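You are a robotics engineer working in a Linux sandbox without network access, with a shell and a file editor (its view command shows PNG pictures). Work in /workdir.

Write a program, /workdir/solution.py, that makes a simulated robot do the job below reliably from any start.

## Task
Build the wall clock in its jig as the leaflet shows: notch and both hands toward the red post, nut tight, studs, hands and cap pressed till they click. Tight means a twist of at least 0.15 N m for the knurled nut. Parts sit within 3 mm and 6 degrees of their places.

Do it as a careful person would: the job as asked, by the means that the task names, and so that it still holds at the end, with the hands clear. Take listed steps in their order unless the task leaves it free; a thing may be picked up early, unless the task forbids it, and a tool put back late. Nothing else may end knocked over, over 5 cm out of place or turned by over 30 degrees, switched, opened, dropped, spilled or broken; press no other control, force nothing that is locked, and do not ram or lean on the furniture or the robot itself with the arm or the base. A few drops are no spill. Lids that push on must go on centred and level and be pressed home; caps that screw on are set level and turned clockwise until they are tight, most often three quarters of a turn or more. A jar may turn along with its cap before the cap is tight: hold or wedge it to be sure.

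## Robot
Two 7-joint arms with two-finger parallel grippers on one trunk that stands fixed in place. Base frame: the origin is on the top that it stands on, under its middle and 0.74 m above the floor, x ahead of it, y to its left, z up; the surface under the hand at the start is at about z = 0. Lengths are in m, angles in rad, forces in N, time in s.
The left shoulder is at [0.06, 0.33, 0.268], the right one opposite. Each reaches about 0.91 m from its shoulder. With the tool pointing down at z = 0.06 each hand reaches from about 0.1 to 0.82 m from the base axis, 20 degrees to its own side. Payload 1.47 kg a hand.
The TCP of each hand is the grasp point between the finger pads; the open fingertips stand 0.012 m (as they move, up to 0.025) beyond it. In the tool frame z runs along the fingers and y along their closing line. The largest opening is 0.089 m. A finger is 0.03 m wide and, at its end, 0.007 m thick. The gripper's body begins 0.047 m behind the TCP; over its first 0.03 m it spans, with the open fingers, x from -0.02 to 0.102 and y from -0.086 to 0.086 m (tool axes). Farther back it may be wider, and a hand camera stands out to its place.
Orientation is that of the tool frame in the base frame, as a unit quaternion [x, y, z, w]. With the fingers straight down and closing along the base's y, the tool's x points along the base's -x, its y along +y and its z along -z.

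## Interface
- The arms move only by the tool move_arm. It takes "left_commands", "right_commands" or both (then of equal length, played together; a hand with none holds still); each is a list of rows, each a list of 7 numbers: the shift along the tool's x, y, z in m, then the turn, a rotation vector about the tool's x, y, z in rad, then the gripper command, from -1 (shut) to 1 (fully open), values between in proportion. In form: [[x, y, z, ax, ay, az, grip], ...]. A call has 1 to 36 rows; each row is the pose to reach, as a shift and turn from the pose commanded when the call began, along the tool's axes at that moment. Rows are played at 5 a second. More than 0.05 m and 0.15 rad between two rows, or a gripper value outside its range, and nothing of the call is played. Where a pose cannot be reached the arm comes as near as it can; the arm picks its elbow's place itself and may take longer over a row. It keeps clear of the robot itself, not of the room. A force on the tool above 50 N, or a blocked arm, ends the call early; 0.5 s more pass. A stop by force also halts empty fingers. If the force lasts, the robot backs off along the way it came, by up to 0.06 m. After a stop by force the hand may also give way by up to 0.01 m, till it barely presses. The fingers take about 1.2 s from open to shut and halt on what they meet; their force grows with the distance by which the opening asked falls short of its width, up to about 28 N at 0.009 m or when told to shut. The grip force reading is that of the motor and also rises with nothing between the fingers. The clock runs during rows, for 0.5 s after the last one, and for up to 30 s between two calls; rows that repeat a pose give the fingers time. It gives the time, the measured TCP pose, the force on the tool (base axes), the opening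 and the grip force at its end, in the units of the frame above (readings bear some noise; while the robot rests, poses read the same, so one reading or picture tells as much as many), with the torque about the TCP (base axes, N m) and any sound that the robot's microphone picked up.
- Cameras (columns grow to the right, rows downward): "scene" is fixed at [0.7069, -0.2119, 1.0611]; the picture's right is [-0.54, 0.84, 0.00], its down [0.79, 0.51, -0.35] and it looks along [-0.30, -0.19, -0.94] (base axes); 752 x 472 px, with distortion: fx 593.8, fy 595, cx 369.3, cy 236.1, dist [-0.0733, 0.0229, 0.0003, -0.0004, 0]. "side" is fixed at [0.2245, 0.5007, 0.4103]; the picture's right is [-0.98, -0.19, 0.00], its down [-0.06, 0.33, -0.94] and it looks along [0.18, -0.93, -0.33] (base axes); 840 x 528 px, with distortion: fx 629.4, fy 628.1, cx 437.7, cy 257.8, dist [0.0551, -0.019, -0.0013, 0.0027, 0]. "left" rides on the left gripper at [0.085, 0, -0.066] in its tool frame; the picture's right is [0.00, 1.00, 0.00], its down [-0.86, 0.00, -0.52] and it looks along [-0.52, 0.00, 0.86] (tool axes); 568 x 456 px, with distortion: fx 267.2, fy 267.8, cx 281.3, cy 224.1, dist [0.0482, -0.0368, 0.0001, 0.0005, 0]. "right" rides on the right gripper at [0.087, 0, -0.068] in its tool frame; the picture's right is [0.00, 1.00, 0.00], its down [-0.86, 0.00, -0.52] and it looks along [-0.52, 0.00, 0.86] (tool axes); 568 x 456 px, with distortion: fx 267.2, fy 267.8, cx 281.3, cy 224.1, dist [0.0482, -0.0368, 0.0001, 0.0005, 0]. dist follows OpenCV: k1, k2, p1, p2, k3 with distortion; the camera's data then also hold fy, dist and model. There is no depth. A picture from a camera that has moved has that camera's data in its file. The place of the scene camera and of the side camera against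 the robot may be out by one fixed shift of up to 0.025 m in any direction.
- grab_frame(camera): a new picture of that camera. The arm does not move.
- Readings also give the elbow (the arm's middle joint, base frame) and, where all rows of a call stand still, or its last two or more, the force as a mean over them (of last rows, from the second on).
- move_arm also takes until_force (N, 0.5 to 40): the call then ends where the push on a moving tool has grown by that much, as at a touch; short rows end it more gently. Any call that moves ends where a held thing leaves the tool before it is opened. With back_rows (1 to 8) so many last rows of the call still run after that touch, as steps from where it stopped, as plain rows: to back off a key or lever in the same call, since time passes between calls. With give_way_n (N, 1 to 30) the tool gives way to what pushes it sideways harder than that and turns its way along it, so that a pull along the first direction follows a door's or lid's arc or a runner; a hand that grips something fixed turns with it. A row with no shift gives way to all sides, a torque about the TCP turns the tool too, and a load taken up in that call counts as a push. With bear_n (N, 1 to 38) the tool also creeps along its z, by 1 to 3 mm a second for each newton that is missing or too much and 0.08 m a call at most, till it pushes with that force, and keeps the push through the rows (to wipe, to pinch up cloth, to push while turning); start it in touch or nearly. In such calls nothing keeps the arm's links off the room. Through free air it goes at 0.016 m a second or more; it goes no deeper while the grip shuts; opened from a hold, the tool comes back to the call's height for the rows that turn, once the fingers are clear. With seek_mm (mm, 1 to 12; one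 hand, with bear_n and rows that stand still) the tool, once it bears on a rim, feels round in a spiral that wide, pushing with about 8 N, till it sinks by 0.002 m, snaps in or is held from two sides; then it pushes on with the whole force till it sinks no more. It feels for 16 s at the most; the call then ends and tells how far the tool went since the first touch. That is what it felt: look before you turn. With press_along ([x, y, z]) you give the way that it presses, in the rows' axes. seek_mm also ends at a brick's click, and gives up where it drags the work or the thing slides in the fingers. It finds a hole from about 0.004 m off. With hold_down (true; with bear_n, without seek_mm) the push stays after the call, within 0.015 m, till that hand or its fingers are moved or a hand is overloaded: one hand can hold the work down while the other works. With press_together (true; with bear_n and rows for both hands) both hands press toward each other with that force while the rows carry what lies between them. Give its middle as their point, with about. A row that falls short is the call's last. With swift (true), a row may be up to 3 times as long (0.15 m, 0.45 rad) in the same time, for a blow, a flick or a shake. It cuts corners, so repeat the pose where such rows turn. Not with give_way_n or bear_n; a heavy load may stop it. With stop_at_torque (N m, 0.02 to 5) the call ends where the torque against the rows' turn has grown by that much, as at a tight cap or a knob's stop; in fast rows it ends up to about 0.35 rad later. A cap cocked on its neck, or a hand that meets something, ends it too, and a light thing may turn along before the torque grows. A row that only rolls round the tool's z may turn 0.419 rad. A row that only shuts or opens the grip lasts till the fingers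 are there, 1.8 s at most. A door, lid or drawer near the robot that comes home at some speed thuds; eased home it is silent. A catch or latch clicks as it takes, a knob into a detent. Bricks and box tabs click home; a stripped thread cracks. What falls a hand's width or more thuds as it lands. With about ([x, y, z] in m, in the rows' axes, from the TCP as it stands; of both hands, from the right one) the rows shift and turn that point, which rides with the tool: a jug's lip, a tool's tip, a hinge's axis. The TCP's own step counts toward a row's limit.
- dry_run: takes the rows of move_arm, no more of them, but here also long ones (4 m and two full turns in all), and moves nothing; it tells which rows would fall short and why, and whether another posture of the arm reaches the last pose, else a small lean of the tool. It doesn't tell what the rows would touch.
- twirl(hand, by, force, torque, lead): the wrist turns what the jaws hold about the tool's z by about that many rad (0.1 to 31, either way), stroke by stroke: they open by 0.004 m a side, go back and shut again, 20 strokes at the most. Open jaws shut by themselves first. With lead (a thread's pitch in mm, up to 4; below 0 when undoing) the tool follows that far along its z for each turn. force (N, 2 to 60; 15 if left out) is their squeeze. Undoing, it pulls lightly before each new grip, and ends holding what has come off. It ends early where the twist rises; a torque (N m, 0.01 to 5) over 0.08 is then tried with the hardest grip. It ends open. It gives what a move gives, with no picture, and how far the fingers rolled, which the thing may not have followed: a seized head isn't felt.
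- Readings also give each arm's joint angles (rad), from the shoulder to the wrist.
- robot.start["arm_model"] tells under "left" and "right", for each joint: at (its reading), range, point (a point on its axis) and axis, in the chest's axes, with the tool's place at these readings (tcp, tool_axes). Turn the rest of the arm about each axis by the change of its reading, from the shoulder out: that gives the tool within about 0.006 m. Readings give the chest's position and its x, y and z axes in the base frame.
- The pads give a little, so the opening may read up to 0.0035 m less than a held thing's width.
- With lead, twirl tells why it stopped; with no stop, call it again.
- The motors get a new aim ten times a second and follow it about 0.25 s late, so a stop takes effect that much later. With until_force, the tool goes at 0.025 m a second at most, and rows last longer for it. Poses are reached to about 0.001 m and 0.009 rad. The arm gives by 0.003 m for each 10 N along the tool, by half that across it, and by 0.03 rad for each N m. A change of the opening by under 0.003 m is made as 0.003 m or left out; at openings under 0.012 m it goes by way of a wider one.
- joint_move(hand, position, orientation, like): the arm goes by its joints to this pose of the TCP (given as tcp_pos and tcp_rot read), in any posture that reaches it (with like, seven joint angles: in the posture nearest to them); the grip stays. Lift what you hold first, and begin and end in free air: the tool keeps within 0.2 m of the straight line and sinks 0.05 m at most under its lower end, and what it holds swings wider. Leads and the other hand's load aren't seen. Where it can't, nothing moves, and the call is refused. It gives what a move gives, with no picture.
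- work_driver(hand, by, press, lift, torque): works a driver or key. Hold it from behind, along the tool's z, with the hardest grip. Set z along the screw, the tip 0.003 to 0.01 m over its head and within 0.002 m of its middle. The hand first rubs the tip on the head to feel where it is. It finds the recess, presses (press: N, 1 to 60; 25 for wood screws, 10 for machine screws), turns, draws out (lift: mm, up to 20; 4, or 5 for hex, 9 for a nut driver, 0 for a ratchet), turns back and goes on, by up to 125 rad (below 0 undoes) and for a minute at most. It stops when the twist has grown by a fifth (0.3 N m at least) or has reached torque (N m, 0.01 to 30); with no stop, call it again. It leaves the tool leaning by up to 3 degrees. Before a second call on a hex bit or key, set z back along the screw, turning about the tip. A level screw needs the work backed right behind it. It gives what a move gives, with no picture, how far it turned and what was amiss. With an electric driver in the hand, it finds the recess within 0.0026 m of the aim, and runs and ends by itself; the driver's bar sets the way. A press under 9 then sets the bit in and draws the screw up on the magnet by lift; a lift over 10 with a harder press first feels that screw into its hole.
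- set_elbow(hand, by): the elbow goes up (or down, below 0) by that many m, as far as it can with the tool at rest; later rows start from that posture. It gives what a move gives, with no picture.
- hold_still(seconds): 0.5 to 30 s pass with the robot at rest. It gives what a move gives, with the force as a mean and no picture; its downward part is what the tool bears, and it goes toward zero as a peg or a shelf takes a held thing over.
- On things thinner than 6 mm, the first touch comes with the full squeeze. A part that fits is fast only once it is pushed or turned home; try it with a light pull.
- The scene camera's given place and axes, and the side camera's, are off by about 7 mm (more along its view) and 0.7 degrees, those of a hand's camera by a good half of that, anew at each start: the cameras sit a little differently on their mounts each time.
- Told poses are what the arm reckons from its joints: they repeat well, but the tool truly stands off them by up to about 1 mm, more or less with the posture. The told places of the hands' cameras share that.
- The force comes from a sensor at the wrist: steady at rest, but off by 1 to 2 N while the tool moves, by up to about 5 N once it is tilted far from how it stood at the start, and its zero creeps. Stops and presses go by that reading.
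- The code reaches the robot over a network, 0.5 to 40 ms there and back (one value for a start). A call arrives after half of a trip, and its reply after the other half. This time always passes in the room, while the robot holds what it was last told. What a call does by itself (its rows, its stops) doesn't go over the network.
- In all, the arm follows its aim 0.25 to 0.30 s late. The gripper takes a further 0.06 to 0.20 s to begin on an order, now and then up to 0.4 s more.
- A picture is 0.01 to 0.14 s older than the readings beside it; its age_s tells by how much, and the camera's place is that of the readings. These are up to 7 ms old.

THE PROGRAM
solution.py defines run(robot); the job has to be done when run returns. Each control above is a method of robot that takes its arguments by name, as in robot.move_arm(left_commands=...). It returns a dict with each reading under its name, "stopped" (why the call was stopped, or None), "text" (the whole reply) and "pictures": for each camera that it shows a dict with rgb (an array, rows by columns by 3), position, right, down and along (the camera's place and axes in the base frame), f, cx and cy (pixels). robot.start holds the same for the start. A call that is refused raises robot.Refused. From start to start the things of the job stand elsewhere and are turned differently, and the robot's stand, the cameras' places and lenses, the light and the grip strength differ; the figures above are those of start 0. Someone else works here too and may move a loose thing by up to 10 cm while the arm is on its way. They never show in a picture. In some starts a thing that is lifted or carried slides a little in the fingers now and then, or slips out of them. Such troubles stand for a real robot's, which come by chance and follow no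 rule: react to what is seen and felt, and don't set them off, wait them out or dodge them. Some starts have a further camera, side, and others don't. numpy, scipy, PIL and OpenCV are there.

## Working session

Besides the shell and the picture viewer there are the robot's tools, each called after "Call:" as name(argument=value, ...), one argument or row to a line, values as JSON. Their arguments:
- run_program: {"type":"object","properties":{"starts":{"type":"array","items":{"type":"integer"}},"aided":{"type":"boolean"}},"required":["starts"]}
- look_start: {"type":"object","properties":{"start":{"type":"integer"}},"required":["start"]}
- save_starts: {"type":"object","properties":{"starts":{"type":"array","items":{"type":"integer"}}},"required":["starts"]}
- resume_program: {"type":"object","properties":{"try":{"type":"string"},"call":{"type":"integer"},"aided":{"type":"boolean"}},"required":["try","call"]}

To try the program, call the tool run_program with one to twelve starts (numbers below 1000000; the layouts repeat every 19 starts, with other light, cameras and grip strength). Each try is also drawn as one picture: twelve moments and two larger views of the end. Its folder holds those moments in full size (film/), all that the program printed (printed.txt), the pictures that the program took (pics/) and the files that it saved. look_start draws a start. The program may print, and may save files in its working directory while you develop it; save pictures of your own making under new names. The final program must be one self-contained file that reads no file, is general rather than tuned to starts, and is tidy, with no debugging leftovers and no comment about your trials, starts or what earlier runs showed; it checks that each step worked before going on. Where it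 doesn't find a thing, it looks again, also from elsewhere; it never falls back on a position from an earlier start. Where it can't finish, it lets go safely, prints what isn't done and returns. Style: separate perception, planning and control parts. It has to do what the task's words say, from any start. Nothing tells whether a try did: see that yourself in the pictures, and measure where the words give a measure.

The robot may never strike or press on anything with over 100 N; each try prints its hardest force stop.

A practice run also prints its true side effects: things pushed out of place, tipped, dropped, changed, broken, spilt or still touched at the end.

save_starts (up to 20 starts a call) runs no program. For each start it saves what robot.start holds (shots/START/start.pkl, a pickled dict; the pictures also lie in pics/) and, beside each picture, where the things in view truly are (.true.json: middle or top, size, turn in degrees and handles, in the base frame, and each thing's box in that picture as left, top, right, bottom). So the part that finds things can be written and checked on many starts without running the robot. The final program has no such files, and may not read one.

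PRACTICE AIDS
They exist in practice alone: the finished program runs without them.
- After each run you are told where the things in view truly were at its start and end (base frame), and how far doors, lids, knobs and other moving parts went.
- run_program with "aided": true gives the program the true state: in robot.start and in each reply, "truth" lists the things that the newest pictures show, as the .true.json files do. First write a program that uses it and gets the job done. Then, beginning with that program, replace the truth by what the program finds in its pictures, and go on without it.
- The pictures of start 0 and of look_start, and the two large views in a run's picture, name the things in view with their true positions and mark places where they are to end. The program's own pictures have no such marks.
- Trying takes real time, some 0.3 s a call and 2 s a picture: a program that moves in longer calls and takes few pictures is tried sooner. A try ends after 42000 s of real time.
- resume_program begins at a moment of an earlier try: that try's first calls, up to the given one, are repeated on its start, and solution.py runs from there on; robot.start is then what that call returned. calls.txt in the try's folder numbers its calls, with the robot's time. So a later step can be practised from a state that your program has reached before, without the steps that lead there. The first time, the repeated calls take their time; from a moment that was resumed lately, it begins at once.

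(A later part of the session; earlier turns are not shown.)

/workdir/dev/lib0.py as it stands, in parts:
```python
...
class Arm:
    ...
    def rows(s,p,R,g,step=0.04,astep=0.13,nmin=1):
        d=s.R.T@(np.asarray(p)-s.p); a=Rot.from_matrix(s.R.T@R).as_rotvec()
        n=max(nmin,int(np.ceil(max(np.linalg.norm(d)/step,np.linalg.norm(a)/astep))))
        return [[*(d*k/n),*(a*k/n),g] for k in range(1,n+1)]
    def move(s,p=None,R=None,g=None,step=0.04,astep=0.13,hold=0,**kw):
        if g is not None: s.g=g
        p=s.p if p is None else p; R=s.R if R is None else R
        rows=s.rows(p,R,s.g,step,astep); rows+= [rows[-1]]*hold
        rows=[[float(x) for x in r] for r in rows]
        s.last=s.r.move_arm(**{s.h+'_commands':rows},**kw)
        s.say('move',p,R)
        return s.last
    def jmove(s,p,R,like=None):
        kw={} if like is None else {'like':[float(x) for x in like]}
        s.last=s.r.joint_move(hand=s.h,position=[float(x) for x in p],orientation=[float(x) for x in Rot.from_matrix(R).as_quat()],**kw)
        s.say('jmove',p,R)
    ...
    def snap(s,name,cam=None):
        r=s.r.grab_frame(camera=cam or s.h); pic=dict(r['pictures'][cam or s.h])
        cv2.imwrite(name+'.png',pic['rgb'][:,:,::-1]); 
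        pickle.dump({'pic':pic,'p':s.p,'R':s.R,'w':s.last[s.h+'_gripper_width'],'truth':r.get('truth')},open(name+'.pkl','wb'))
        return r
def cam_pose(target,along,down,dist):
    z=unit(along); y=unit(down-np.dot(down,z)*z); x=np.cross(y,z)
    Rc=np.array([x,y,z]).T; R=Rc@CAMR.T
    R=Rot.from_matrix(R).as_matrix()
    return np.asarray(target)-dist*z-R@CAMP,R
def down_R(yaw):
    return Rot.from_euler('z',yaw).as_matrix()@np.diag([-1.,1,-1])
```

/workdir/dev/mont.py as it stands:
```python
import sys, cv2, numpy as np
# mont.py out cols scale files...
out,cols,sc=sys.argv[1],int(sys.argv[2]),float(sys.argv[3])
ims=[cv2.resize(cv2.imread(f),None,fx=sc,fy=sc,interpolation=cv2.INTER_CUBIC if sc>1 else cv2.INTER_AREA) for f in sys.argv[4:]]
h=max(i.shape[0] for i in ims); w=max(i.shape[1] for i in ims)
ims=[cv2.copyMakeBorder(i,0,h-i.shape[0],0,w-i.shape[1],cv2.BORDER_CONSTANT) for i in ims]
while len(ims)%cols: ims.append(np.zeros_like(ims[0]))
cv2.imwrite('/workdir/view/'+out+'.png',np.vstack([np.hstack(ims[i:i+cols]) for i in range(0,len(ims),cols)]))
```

View /workdir/view/m.png

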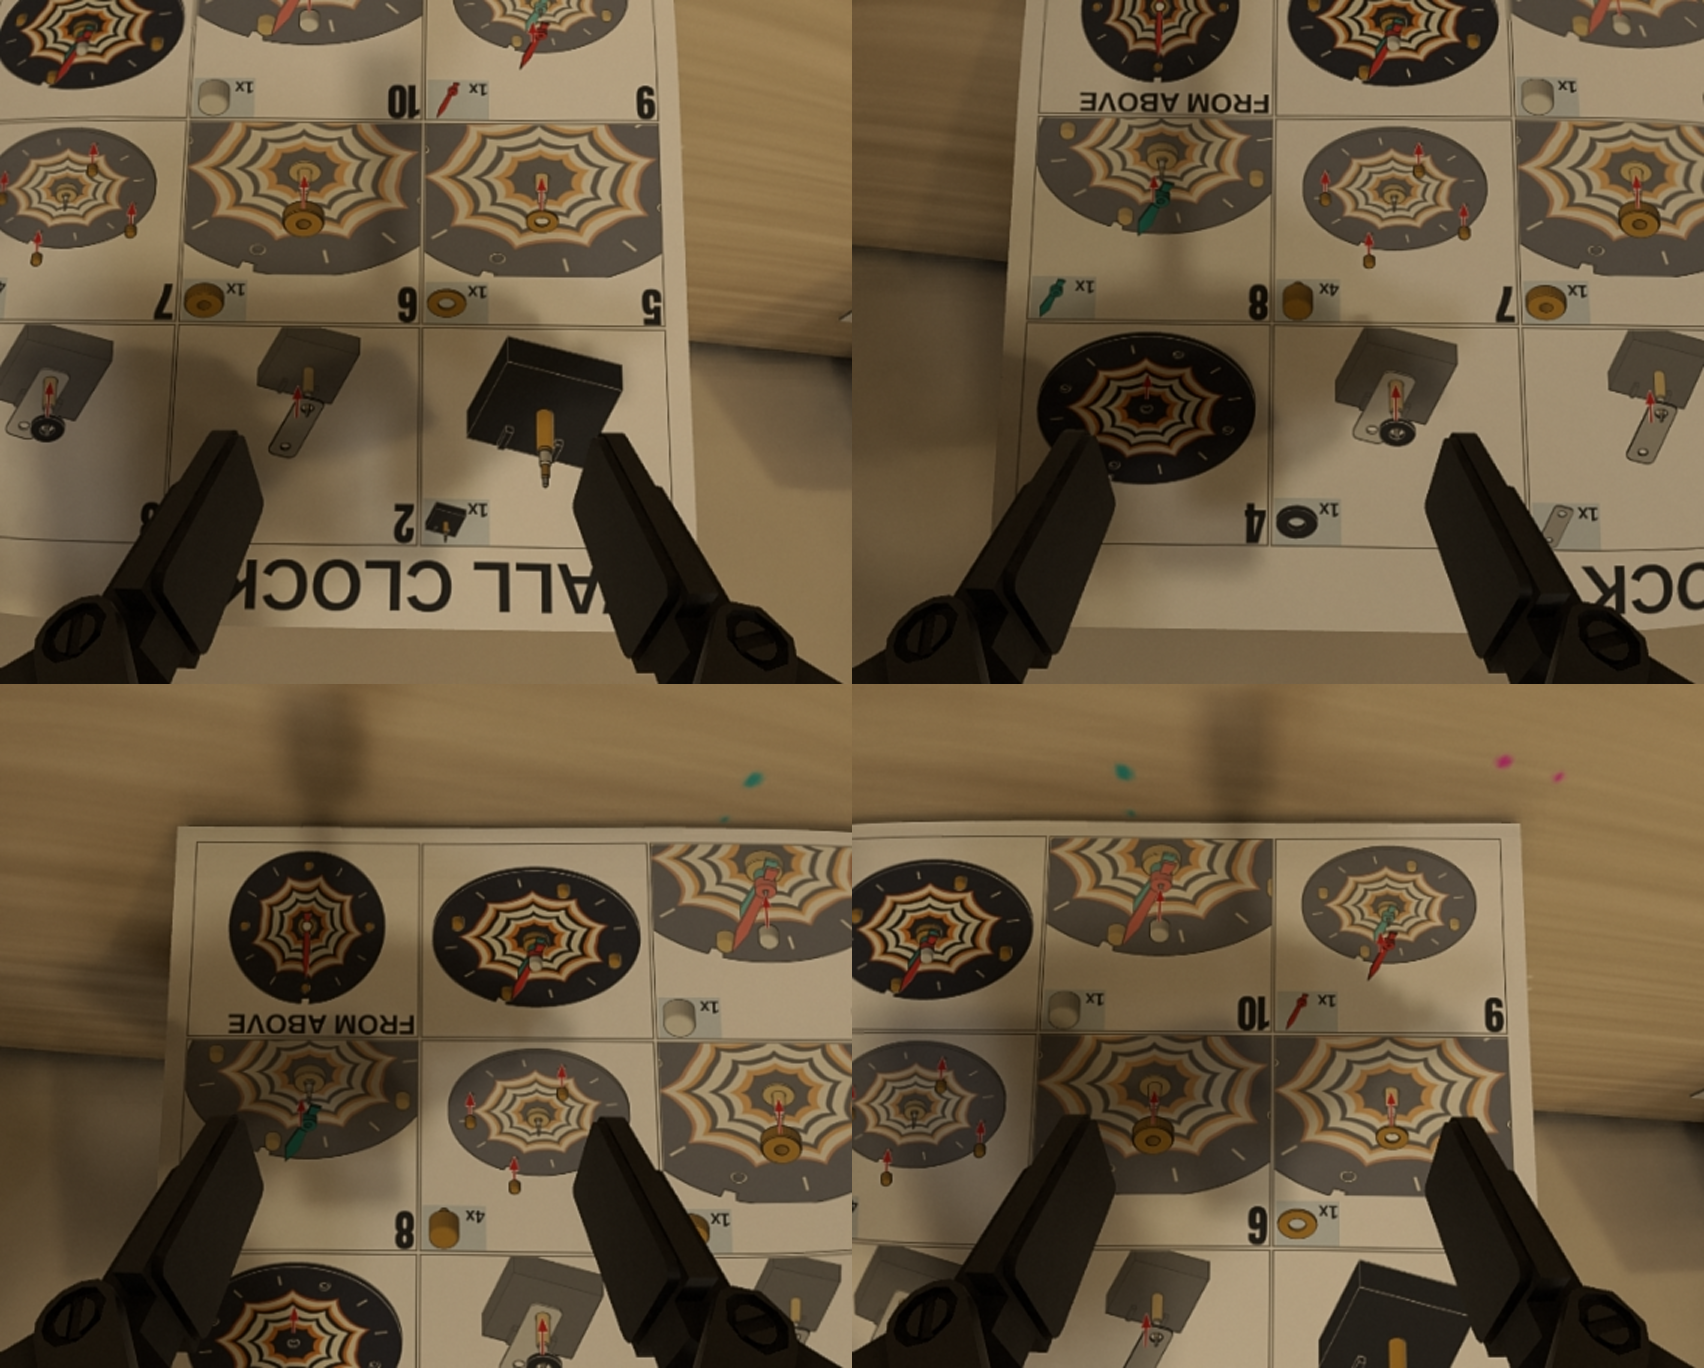

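```bash
cd /workdir; cat > dev/e2.py <<'E'
def run(robot):
    a=Arm(robot,'right')
    T={}
    for t in robot.start['truth']: T.setdefault(t['name'],[]).append(t)
    def view(name,target,yaw,pitch,dist,j=False):
        # yaw: the direction the camera looks in; pitch: below the horizon
        y=np.radians(yaw); h=np.array([np.cos(y),np.sin(y),0]); p_=np.radians(pitch)
        al=h*np.cos(p_)-np.array([0,0,1])*np.sin(p_)
        up=h*np.sin(p_)+np.array([0,0,1])*np.cos(p_)
        p,R=cam_pose(target,al,up,dist)
        hi=max(a.p[2],p[2],0.2)
        try:
            a.move(np.r_[a.p[:2],hi])
            a.jmove(np.r_[p[:2],hi],R); a.move(p,R,hold=1)
            a.snap(name)
        except robot.Refused as e: print(name,'refused',e)
    m=np.array([0.463,-0.428,0.07])
    view('jig0',m,-45,88,0.2)
    view('jig1',m,-45,60,0.15)
    view('jig2',m+[0,0,0.01],-45,35,0.15)
    view('jig3',m+[0,0,0.01],-130,40,0.15)
    f=np.array([0.636,-0.592,0.04])
    view('face0',f,-30,80,0.2)
    view('face1',f,-25,25,0.25)
    view('b0',np.array([0.32,-0.26,0.022]),-45,80,0.15)
    view('b1',np.array([0.32,-0.26,0.022]),-45,45,0.15)
    view('b2',np.array([0.22,-0.17,0.022]),45,80,0.15)
    view('b3',np.array([0.22,-0.17,0.022]),0,50,0.15)
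    view('s0',np.array([0.52,-0.254,0.006]),-30,70,0.135)
    view('s1',np.array([0.417,-0.111,0.006]),0,50,0.135)
E
cat dev/lib0.py dev/e2.py > solution.py
```

```text
(no output)
```

Call:
run_program(
  starts=[0],
  aided=true,
)

```text
start 0: the program ran to its end; ended at 53 s after 46 calls; force stops 0; side effects: none; picture: runs/003_start0/film.png
truly, at the start (base frame, m): steel hanger middle [0.224, -0.141, 0.023], turned 45.0 degrees; rubber washer middle [0.354, -0.269, 0.024], turned 135.0 degrees; poured clock face middle [0.636, -0.592, 0.043], turned 104.0 degrees; brass washer middle [0.317, -0.233, 0.023], turned 135.0 degrees; knurled nut middle [0.146, -0.052, 0.005], turned 89.0 degrees; hour stud middle [0.417, -0.111, 0.006], turned -117.0 degrees; hour stud middle [0.334, -0.421, 0.006], turned 151.0 degrees; hour stud middle [0.52, -0.254, 0.006], turned 13.0 degrees; hour stud middle [0.257, -0.405, 0.006], turned -51.0 degrees; short hour hand middle [0.295, -0.291, 0.026], turned 45.0 degrees; long minute hand middle [0.21, -0.207, 0.026], turned 45.0 degrees; white cap middle [0.196, -0.318, 0.006], turned 131.0 degrees; leaflet middle [0.268, -0.665, 0.133], turned 144.0 degrees; clock movement middle [0.463, -0.428, 0.075], turned 135.0 degrees; parts board middle [0.279, -0.202, 0.011], turned 135.0 degrees
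truly, at the end (base frame, m): steel hanger middle [0.224, -0.141, 0.023], turned 45.0 degrees; rubber washer middle [0.354, -0.269, 0.024], turned 135.0 degrees; poured clock face middle [0.636, -0.592, 0.043], turned 104.0 degrees; brass washer middle [0.317, -0.233, 0.023], turned 135.0 degrees; knurled nut middle [0.146, -0.052, 0.005], turned 89.0 degrees; hour stud middle [0.417, -0.111, 0.006], turned -117.0 degrees; hour stud middle [0.334, -0.421, 0.006], turned 151.0 degrees; hour stud middle [0.52, -0.254, 0.006], turned 13.0 degrees; hour stud middle [0.257, -0.405, 0.006], turned -51.0 degrees; short hour hand middle [0.295, -0.291, 0.026], turned 45.0 degrees; long minute hand middle [0.21, -0.207, 0.026], turned 45.0 degrees; white cap middle [0.196, -0.318, 0.006], turned 131.0 degrees; parts board middle [0.279, -0.202, 0.011], turned 135.0 degrees; clock movement middle [0.463, -0.428, 0.075], turned 135.0 degrees
4 -0.3   ] aerr 0.003 F [0.0, -0.1, -0.1] w 0.0889 q [-1.702, 1.147, 2.398, 2.733, -0.897, 1.552, -1.176] stop None []
move right t 34.0 p [ 0.3143 -0.2553  0.0841] err mm [-1.0946  0.0946  0.4659] aerr 0.0025 F [-0.2, -0.1, 0.3] w 0.0889 q [-1.691, 1.018, 2.025, 2.911, -1.239, 1.244, -1.049] stop None []
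move right t 35.2 p [ 0.315  -0.255   0.2001] err mm [0.7 0.3 0.1] aerr 0.0057 F [0.0, 0.1, 0.4] w 0.0889 q [-1.7, 1.147, 2.4, 2.733, -0.895, 1.55, -1.175] stop None []
jmove right t 37.0 p [ 0.2409 -0.1484  0.2002] err mm [-0.325  0.375  0.2  ] aerr 0.002 F [-0.3, -0.4, 0.4] w 0.0889 q [-0.775, 1.377, 2.054, 2.375, -0.766, 1.965, -2.145] stop None []
move right t 38.6 p [ 0.2418 -0.1498  0.0755] err mm [ 0.575  -1.025  -0.7234] aerr 0.004 F [-0.2, -0.1, 0.2] w 0.0889 q [-0.826, 1.478, 1.726, 2.534, -1.086, 1.799, -2.171] stop None []
move right t 40.1 p [ 0.2411 -0.1495  0.2011] err mm [-0.7  0.3  1.1] aerr 0.0024 F [-0.3, -0.1, 0.5] w 0.0889 q [-0.778, 1.375, 2.058, 2.375, -0.764, 1.965, -2.145] stop None []
jmove right t 41.6 p [ 0.219  -0.1701  0.2001] err mm [ 0.1164 -0.1     0.1   ] aerr 0.0056 F [0.1, -0.2, 0.1] w 0.0889 q [-1.269, 1.374, 2.463, 2.822, -0.82, 1.644, -1.48] stop None []
move right t 43.7 p [ 0.2181 -0.1697  0.0842] err mm [-0.7836  0.3     0.2328] aerr 0.0041 F [0.2, 0.2, 0.1] w 0.0889 q [-1.955, 0.82, 2.681, 3.121, -0.653, 0.791, -1.827] stop None []
move right t 44.9 p [ 0.2185 -0.1701  0.1988] err mm [ 0.4 -0.4 -1.2] aerr 0.0063 F [-0.1, 0.1, 0.2] w 0.0889 q [-1.766, 1.117, 2.747, 2.88, -0.511, 1.314, -1.831] stop None []
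jmove right t 47.0 p [ 0.5423 -0.2668  0.1997] err mm [ 0.411  -0.1624 -0.3   ] aerr 0.0053 F [0.0, 0.0, 0.1] w 0.0889 q [-1.063, 0.963, 1.604, 1.789, -0.785, 1.545, -1.927] stop None []
move right t 48.6 p [ 0.5416 -0.2656  0.0503] err mm [-0.289   1.0376 -0.2166] aerr 0.0016 F [-0.1, 0.1, 0.3] w 0.0889 q [-1.012, 1.114, 1.349, 1.934, -0.998, 1.276, -1.878] stop None []
move right t 50.0 p [ 0.5408 -0.2667  0.2008] err mm [-0.8 -1.1  0.8] aerr 0.0072 F [-0.2, -0.4, 0.5] w 0.0889 q [-1.08, 0.955, 1.609, 1.805, -0.78, 1.527, -1.927] stop None []
jmove right t 51.9 p [ 0.425  -0.1104  0.1998] err mm [-0.5254  0.6    -0.2   ] aerr 0.0062 F [-0.1, -0.1, 0.2] w 0.0889 q [-1.114, 0.791, 1.916, 2.3, -0.927, 1.229, -1.894] stop None []
move right t 53.4 p [ 0.4259 -0.1112  0.0563] err mm [ 0.3746 -0.2    -0.1765] aerr 0.0014 F [-0.2, 0.2, 0.2] w 0.0889 q [-0.866, 0.768, 1.429, 2.416, -1.232, 0.894, -1.716] stop None []
```

```bash
cd /workdir; grep refused runs/003_start0/printed.txt; cd runs/003_start0; python3 ../../dev/mont.py m 2 1.5 jig?.png;  python3 ../../dev/mont.py m2 2 1.5 b?.png; python3 ../../dev/mont.py m3 2 1.5 face?.png s?.png
```

```text
face0 refused it found no way there; nothing moved
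```

View /workdir/view/m.png

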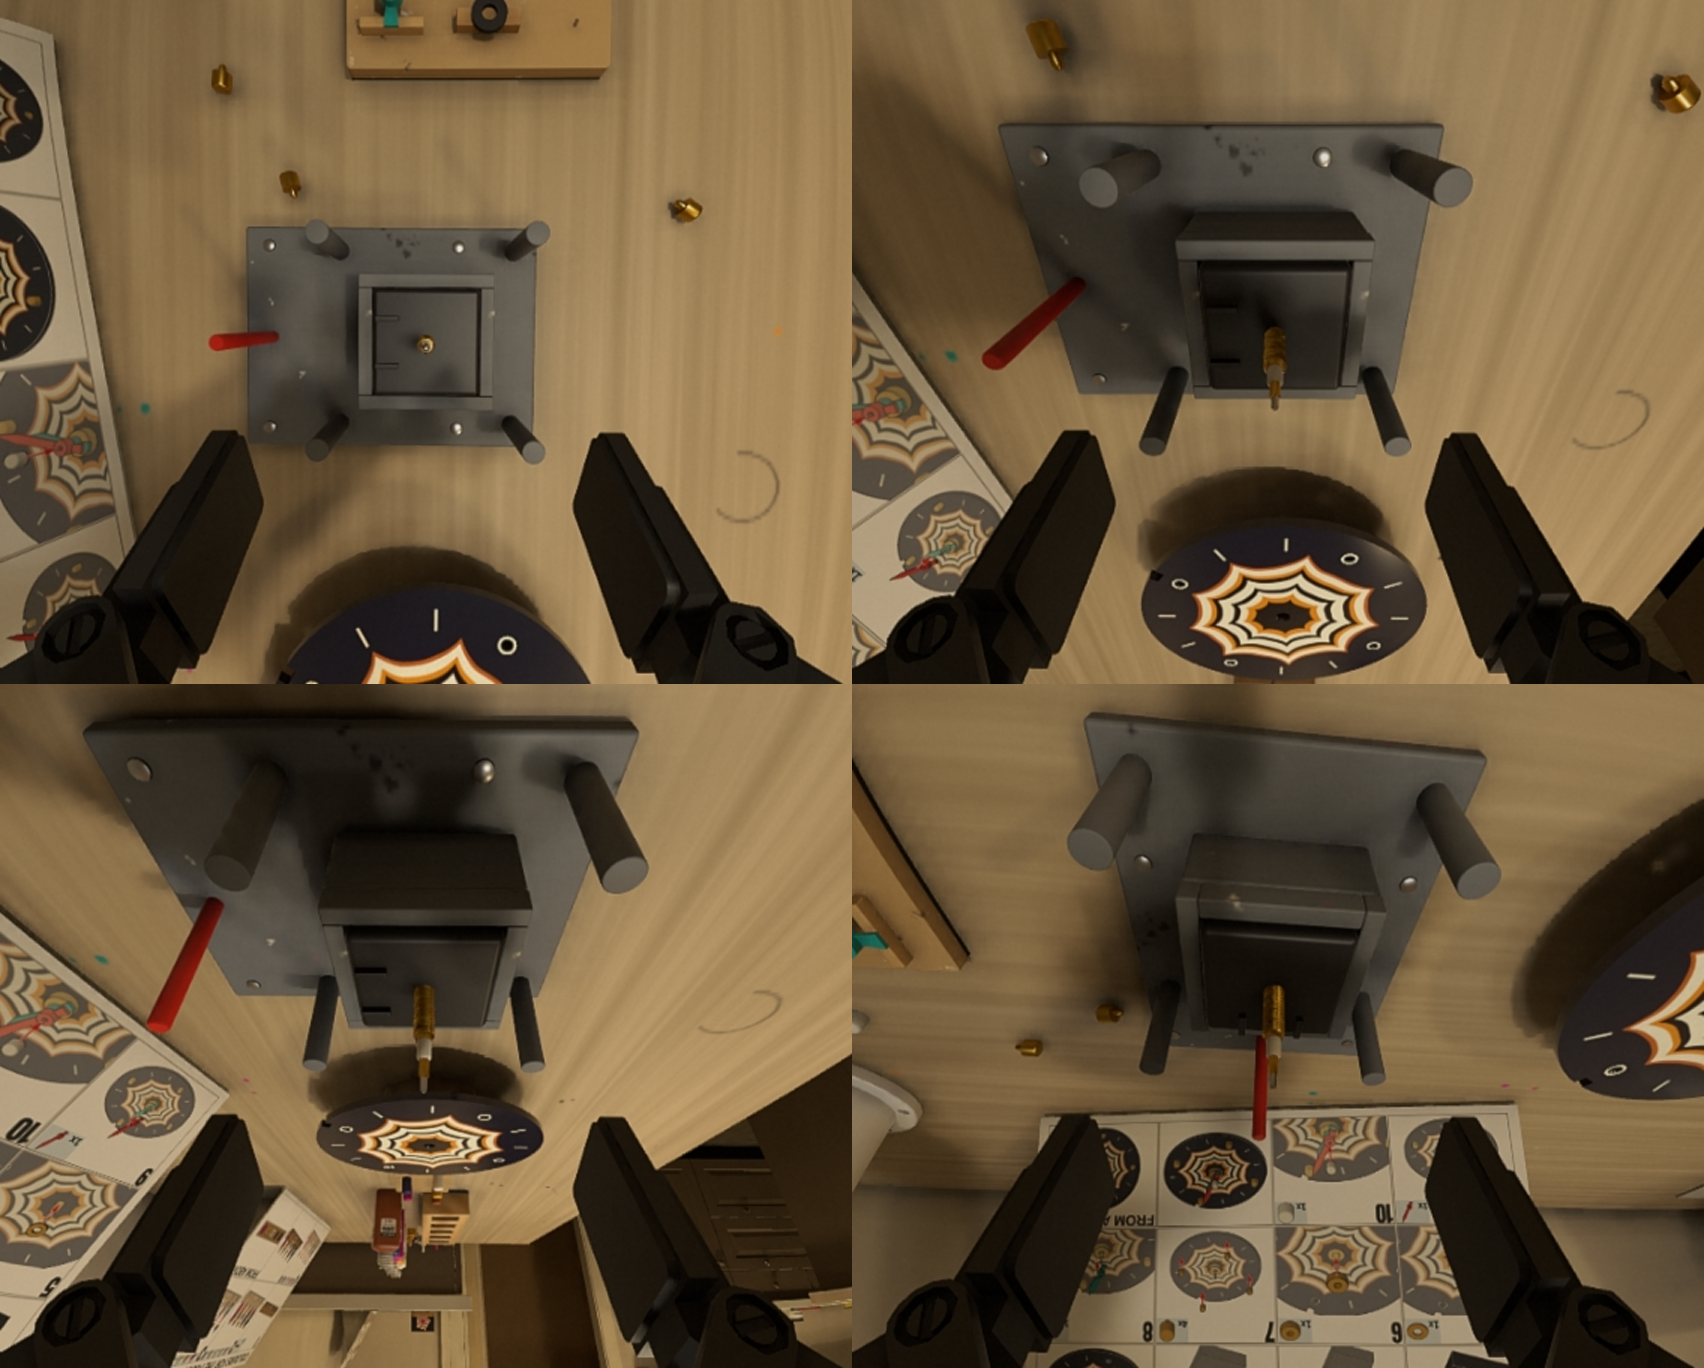

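View /workdir/view/m2.png

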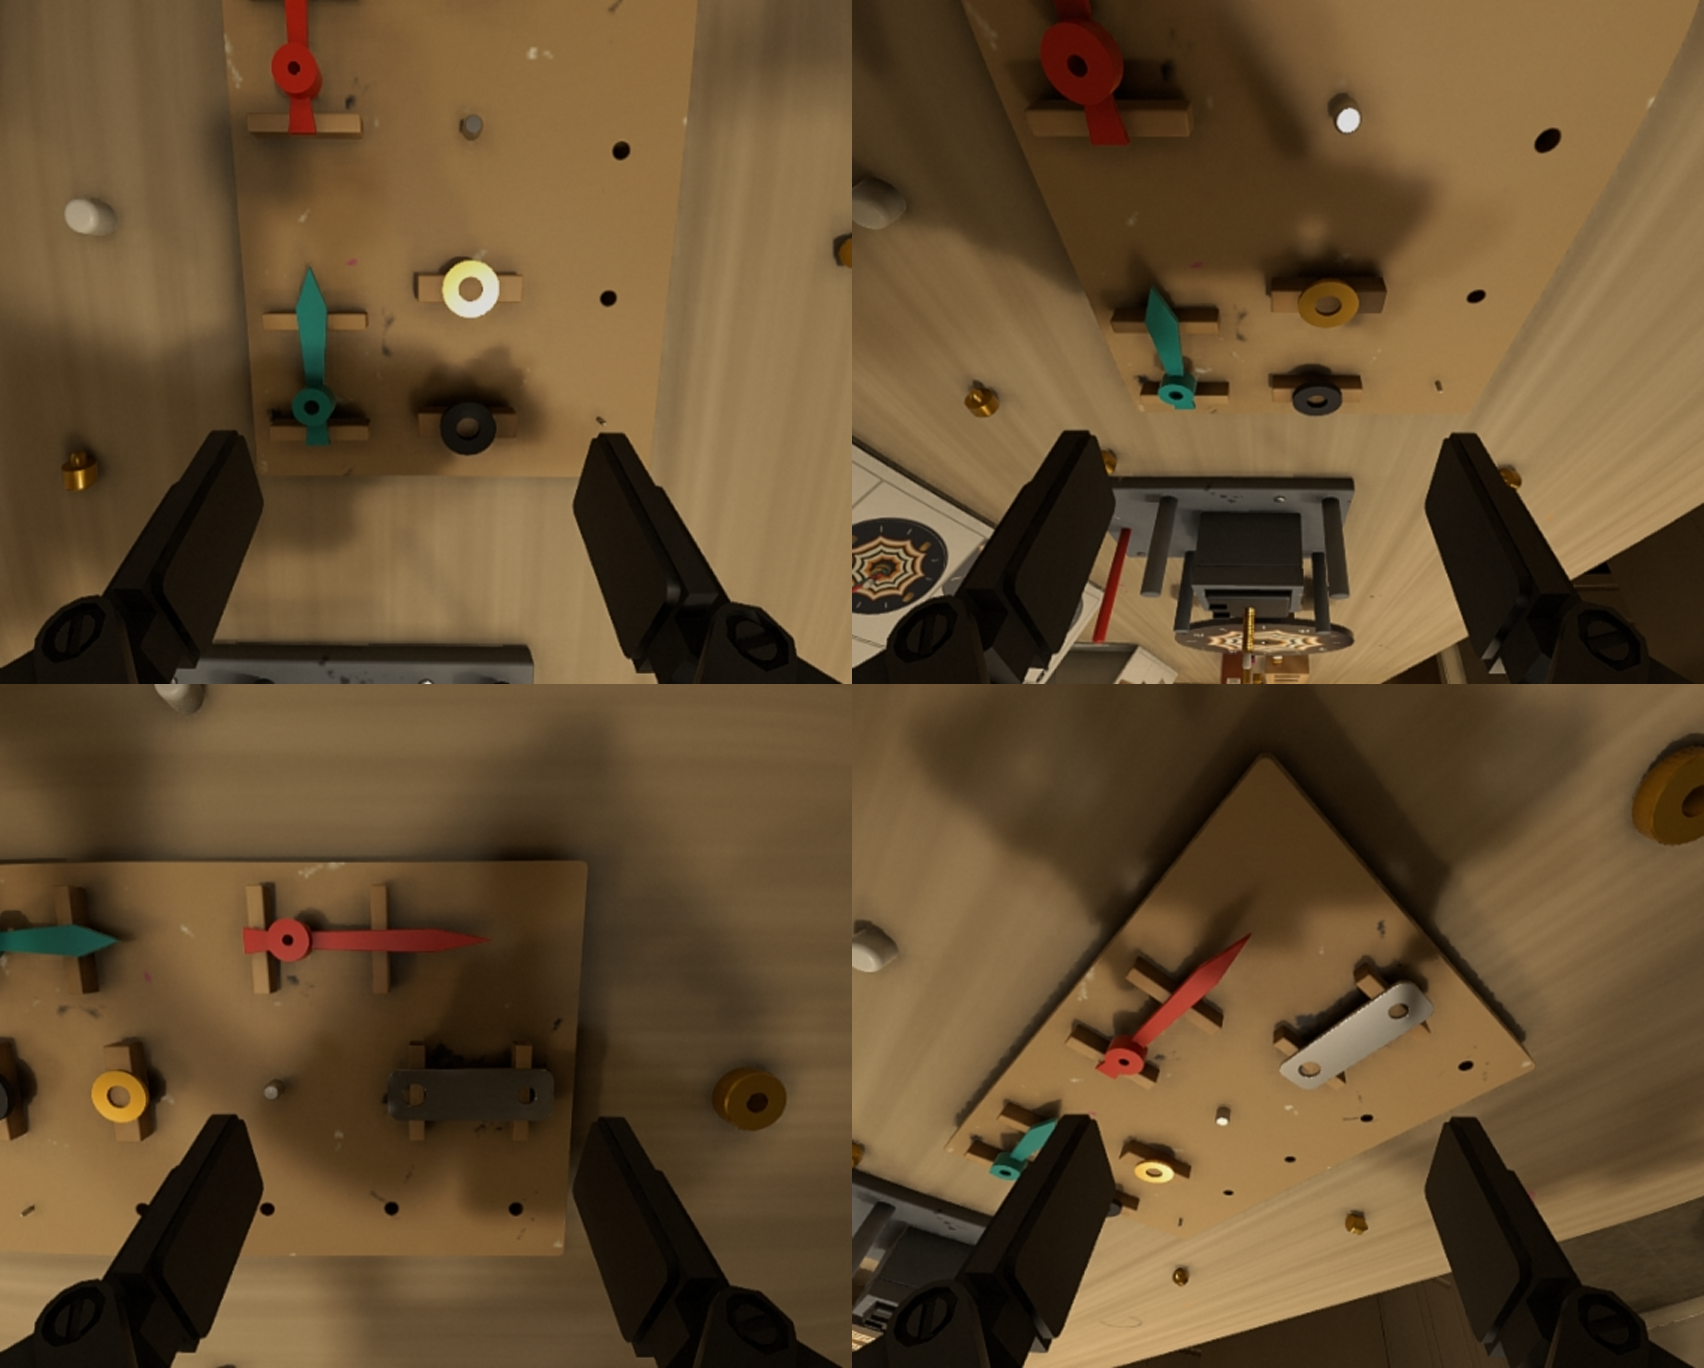

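View /workdir/view/m3.png

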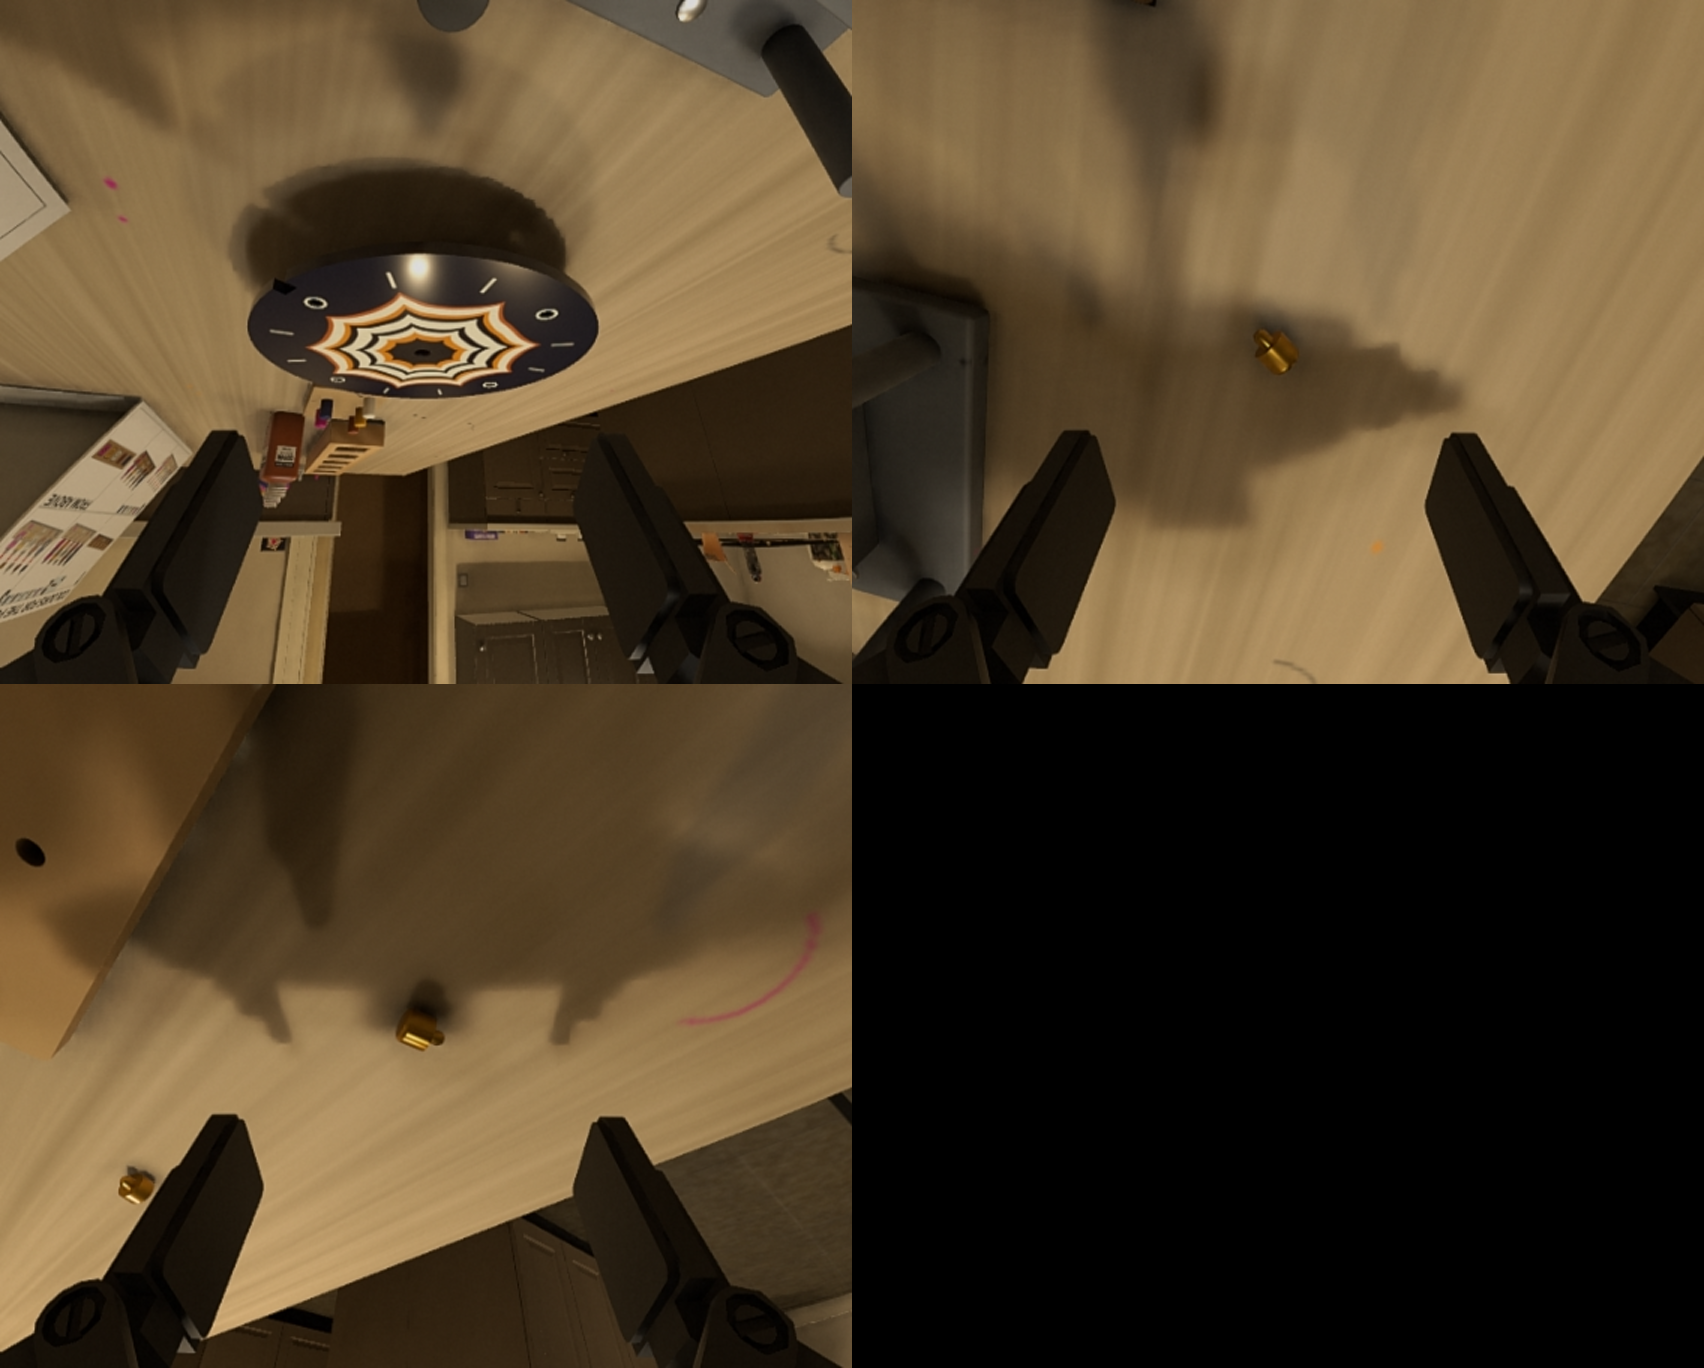

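```bash
cd /workdir
cat > dev/e3.py <<'E'
import sys
def run(robot):
    sys.stdout=open('log.txt','w')
    a=Arm(robot,'right'); b=Arm(robot,'left')
    def raw(rows,**kw):
        p0=a.p; R0=a.R
        a.last=robot.move_arm(right_commands=[[float(x) for x in r] for r in rows],**kw)
        l=a.last
        print('raw',np.array(rows[-1][:3])*1e3,len(rows),kw,'-> d',R0.T@(a.p-p0)*1e3,'p',a.p,'F',l['right_wrist_force'],'w',l['right_gripper_width'],'gf',l['right_grip_force'],'t',l['t'],l['stopped'])
    R=down_R(0)
    a.jmove([0.42,-0.08-0.1,0.15],R,like=[-0.3,0,0.6,1.2,0,1.2,2.4+1])
    a.move([0.47,-0.17,0.08],R)
    g=1
    for d in [(0,0,0),(0,0,0),(.0002,0,0),(.0002,0,0),(.0002,0,0),(.0002,0,0),(.0005,0,0),(-.0002,0,0),(-.0002,0,0),(-.0005,0,0),(-.0005,0,0),(0,.0003,0),(0,.0003,0),(0,.0003,0),(0,-.0003,0),(0,-.0003,0),(0,-.001,0),(0,0,.0003),(0,0,.0003),(0,0,.0003),(0,0,-.0003),(0,0,-.001),(0.01,0,0),(0,0,0),(-0.01,0,0),(0,0,0),(0,0.01,0),(0,0,0),(0,-0.01,0),(0,0,0)]:
        raw([[*d,0,0,0,g]])
    for w in [0.089,0.06,0.04,0.025,0.02,0.014,0.008,0.0]:
        g=w/0.0445-1
        raw([[0,0,0,0,0,0,g]])
        raw([[0,0,a.p[2]-0.035,0,0,0,g]])
        raw([[0,0,0.001*k,0,0,0,g] for k in range(1,31)],until_force=3)
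        if w==0.0: print(a.last['text'])
        raw([[0,0,0,0,0,0,g]]*3)
        raw([[0,0,-0.025,0,0,0,g]])
        a.snap('fing%02d'%(w*1000))
    a.move([0.45,-0.1,0.25],R,g=1)
    # look at the right gripper with the left camera
    p,Rb=cam_pose([0.45,-0.1,0.33],[0,-1,-0.0],[0,0,1],0.26)
    try:
        b.move(b.p+[0,0.2,0]); b.jmove(p,Rb)
    except robot.Refused as e: print(e)
    for yaw in (0,90):
        a.move(R=down_R(np.radians(yaw)))
        for w in ([0.089,0.04,0.02,0.006] if yaw else [0.089,0.006]):
            a.move(g=w/0.0445-1,hold=5); r=b.snap('grip%d_%02d'%(yaw,w*1000)); pickle.dump({k:v for k,v in r.items() if k!='pictures'},open('grip%d_%02d_r.pkl'%(yaw,w*1000),'wb'))
    sys.stdout.flush()
E
cat dev/lib0.py dev/e3.py > solution.py
```

```text
(no output)
```

Call:
run_program(
  starts=[0],
)

```text
start 0: the program ran to its end; ended at 111 s after 97 calls; force stops 0; side effects: none; picture: runs/004_start0/film.png
truly, at the start (base frame, m): steel hanger middle [0.224, -0.141, 0.023], turned 45.0 degrees; rubber washer middle [0.354, -0.269, 0.024], turned 135.0 degrees; poured clock face middle [0.636, -0.592, 0.043], turned 104.0 degrees; brass washer middle [0.317, -0.233, 0.023], turned 135.0 degrees; knurled nut middle [0.146, -0.052, 0.005], turned 89.0 degrees; hour stud middle [0.417, -0.111, 0.006], turned -117.0 degrees; hour stud middle [0.334, -0.421, 0.006], turned 151.0 degrees; hour stud middle [0.52, -0.254, 0.006], turned 13.0 degrees; hour stud middle [0.257, -0.405, 0.006], turned -51.0 degrees; short hour hand middle [0.295, -0.291, 0.026], turned 45.0 degrees; long minute hand middle [0.21, -0.207, 0.026], turned 45.0 degrees; white cap middle [0.196, -0.318, 0.006], turned 131.0 degrees; leaflet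 middle [0.268, -0.665, 0.133], turned 144.0 degrees; clock movement middle [0.463, -0.428, 0.075], turned 135.0 degrees; parts board middle [0.279, -0.202, 0.011], turned 135.0 degrees
truly, at the end (base frame, m): steel hanger middle [0.224, -0.141, 0.023], turned 45.0 degrees; rubber washer middle [0.354, -0.269, 0.024], turned 135.0 degrees; poured clock face middle [0.636, -0.592, 0.043], turned 104.0 degrees; brass washer middle [0.317, -0.233, 0.023], turned 135.0 degrees; knurled nut middle [0.146, -0.052, 0.005], turned 89.0 degrees; hour stud middle [0.417, -0.111, 0.006], turned -117.0 degrees; hour stud middle [0.334, -0.421, 0.006], turned 151.0 degrees; hour stud middle [0.52, -0.254, 0.006], turned 13.0 degrees; hour stud middle [0.257, -0.405, 0.006], turned -51.0 degrees; short hour hand middle [0.295, -0.291, 0.026], turned 45.0 degrees; long minute hand middle [0.21, -0.207, 0.026], turned 45.0 degrees; white cap middle [0.196, -0.318, 0.006], turned 131.0 degrees; parts board middle [0.279, -0.202, 0.011], turned 135.0 degrees; clock movement middle [0.463, -0.428, 0.075], turned 135.0 degrees
```

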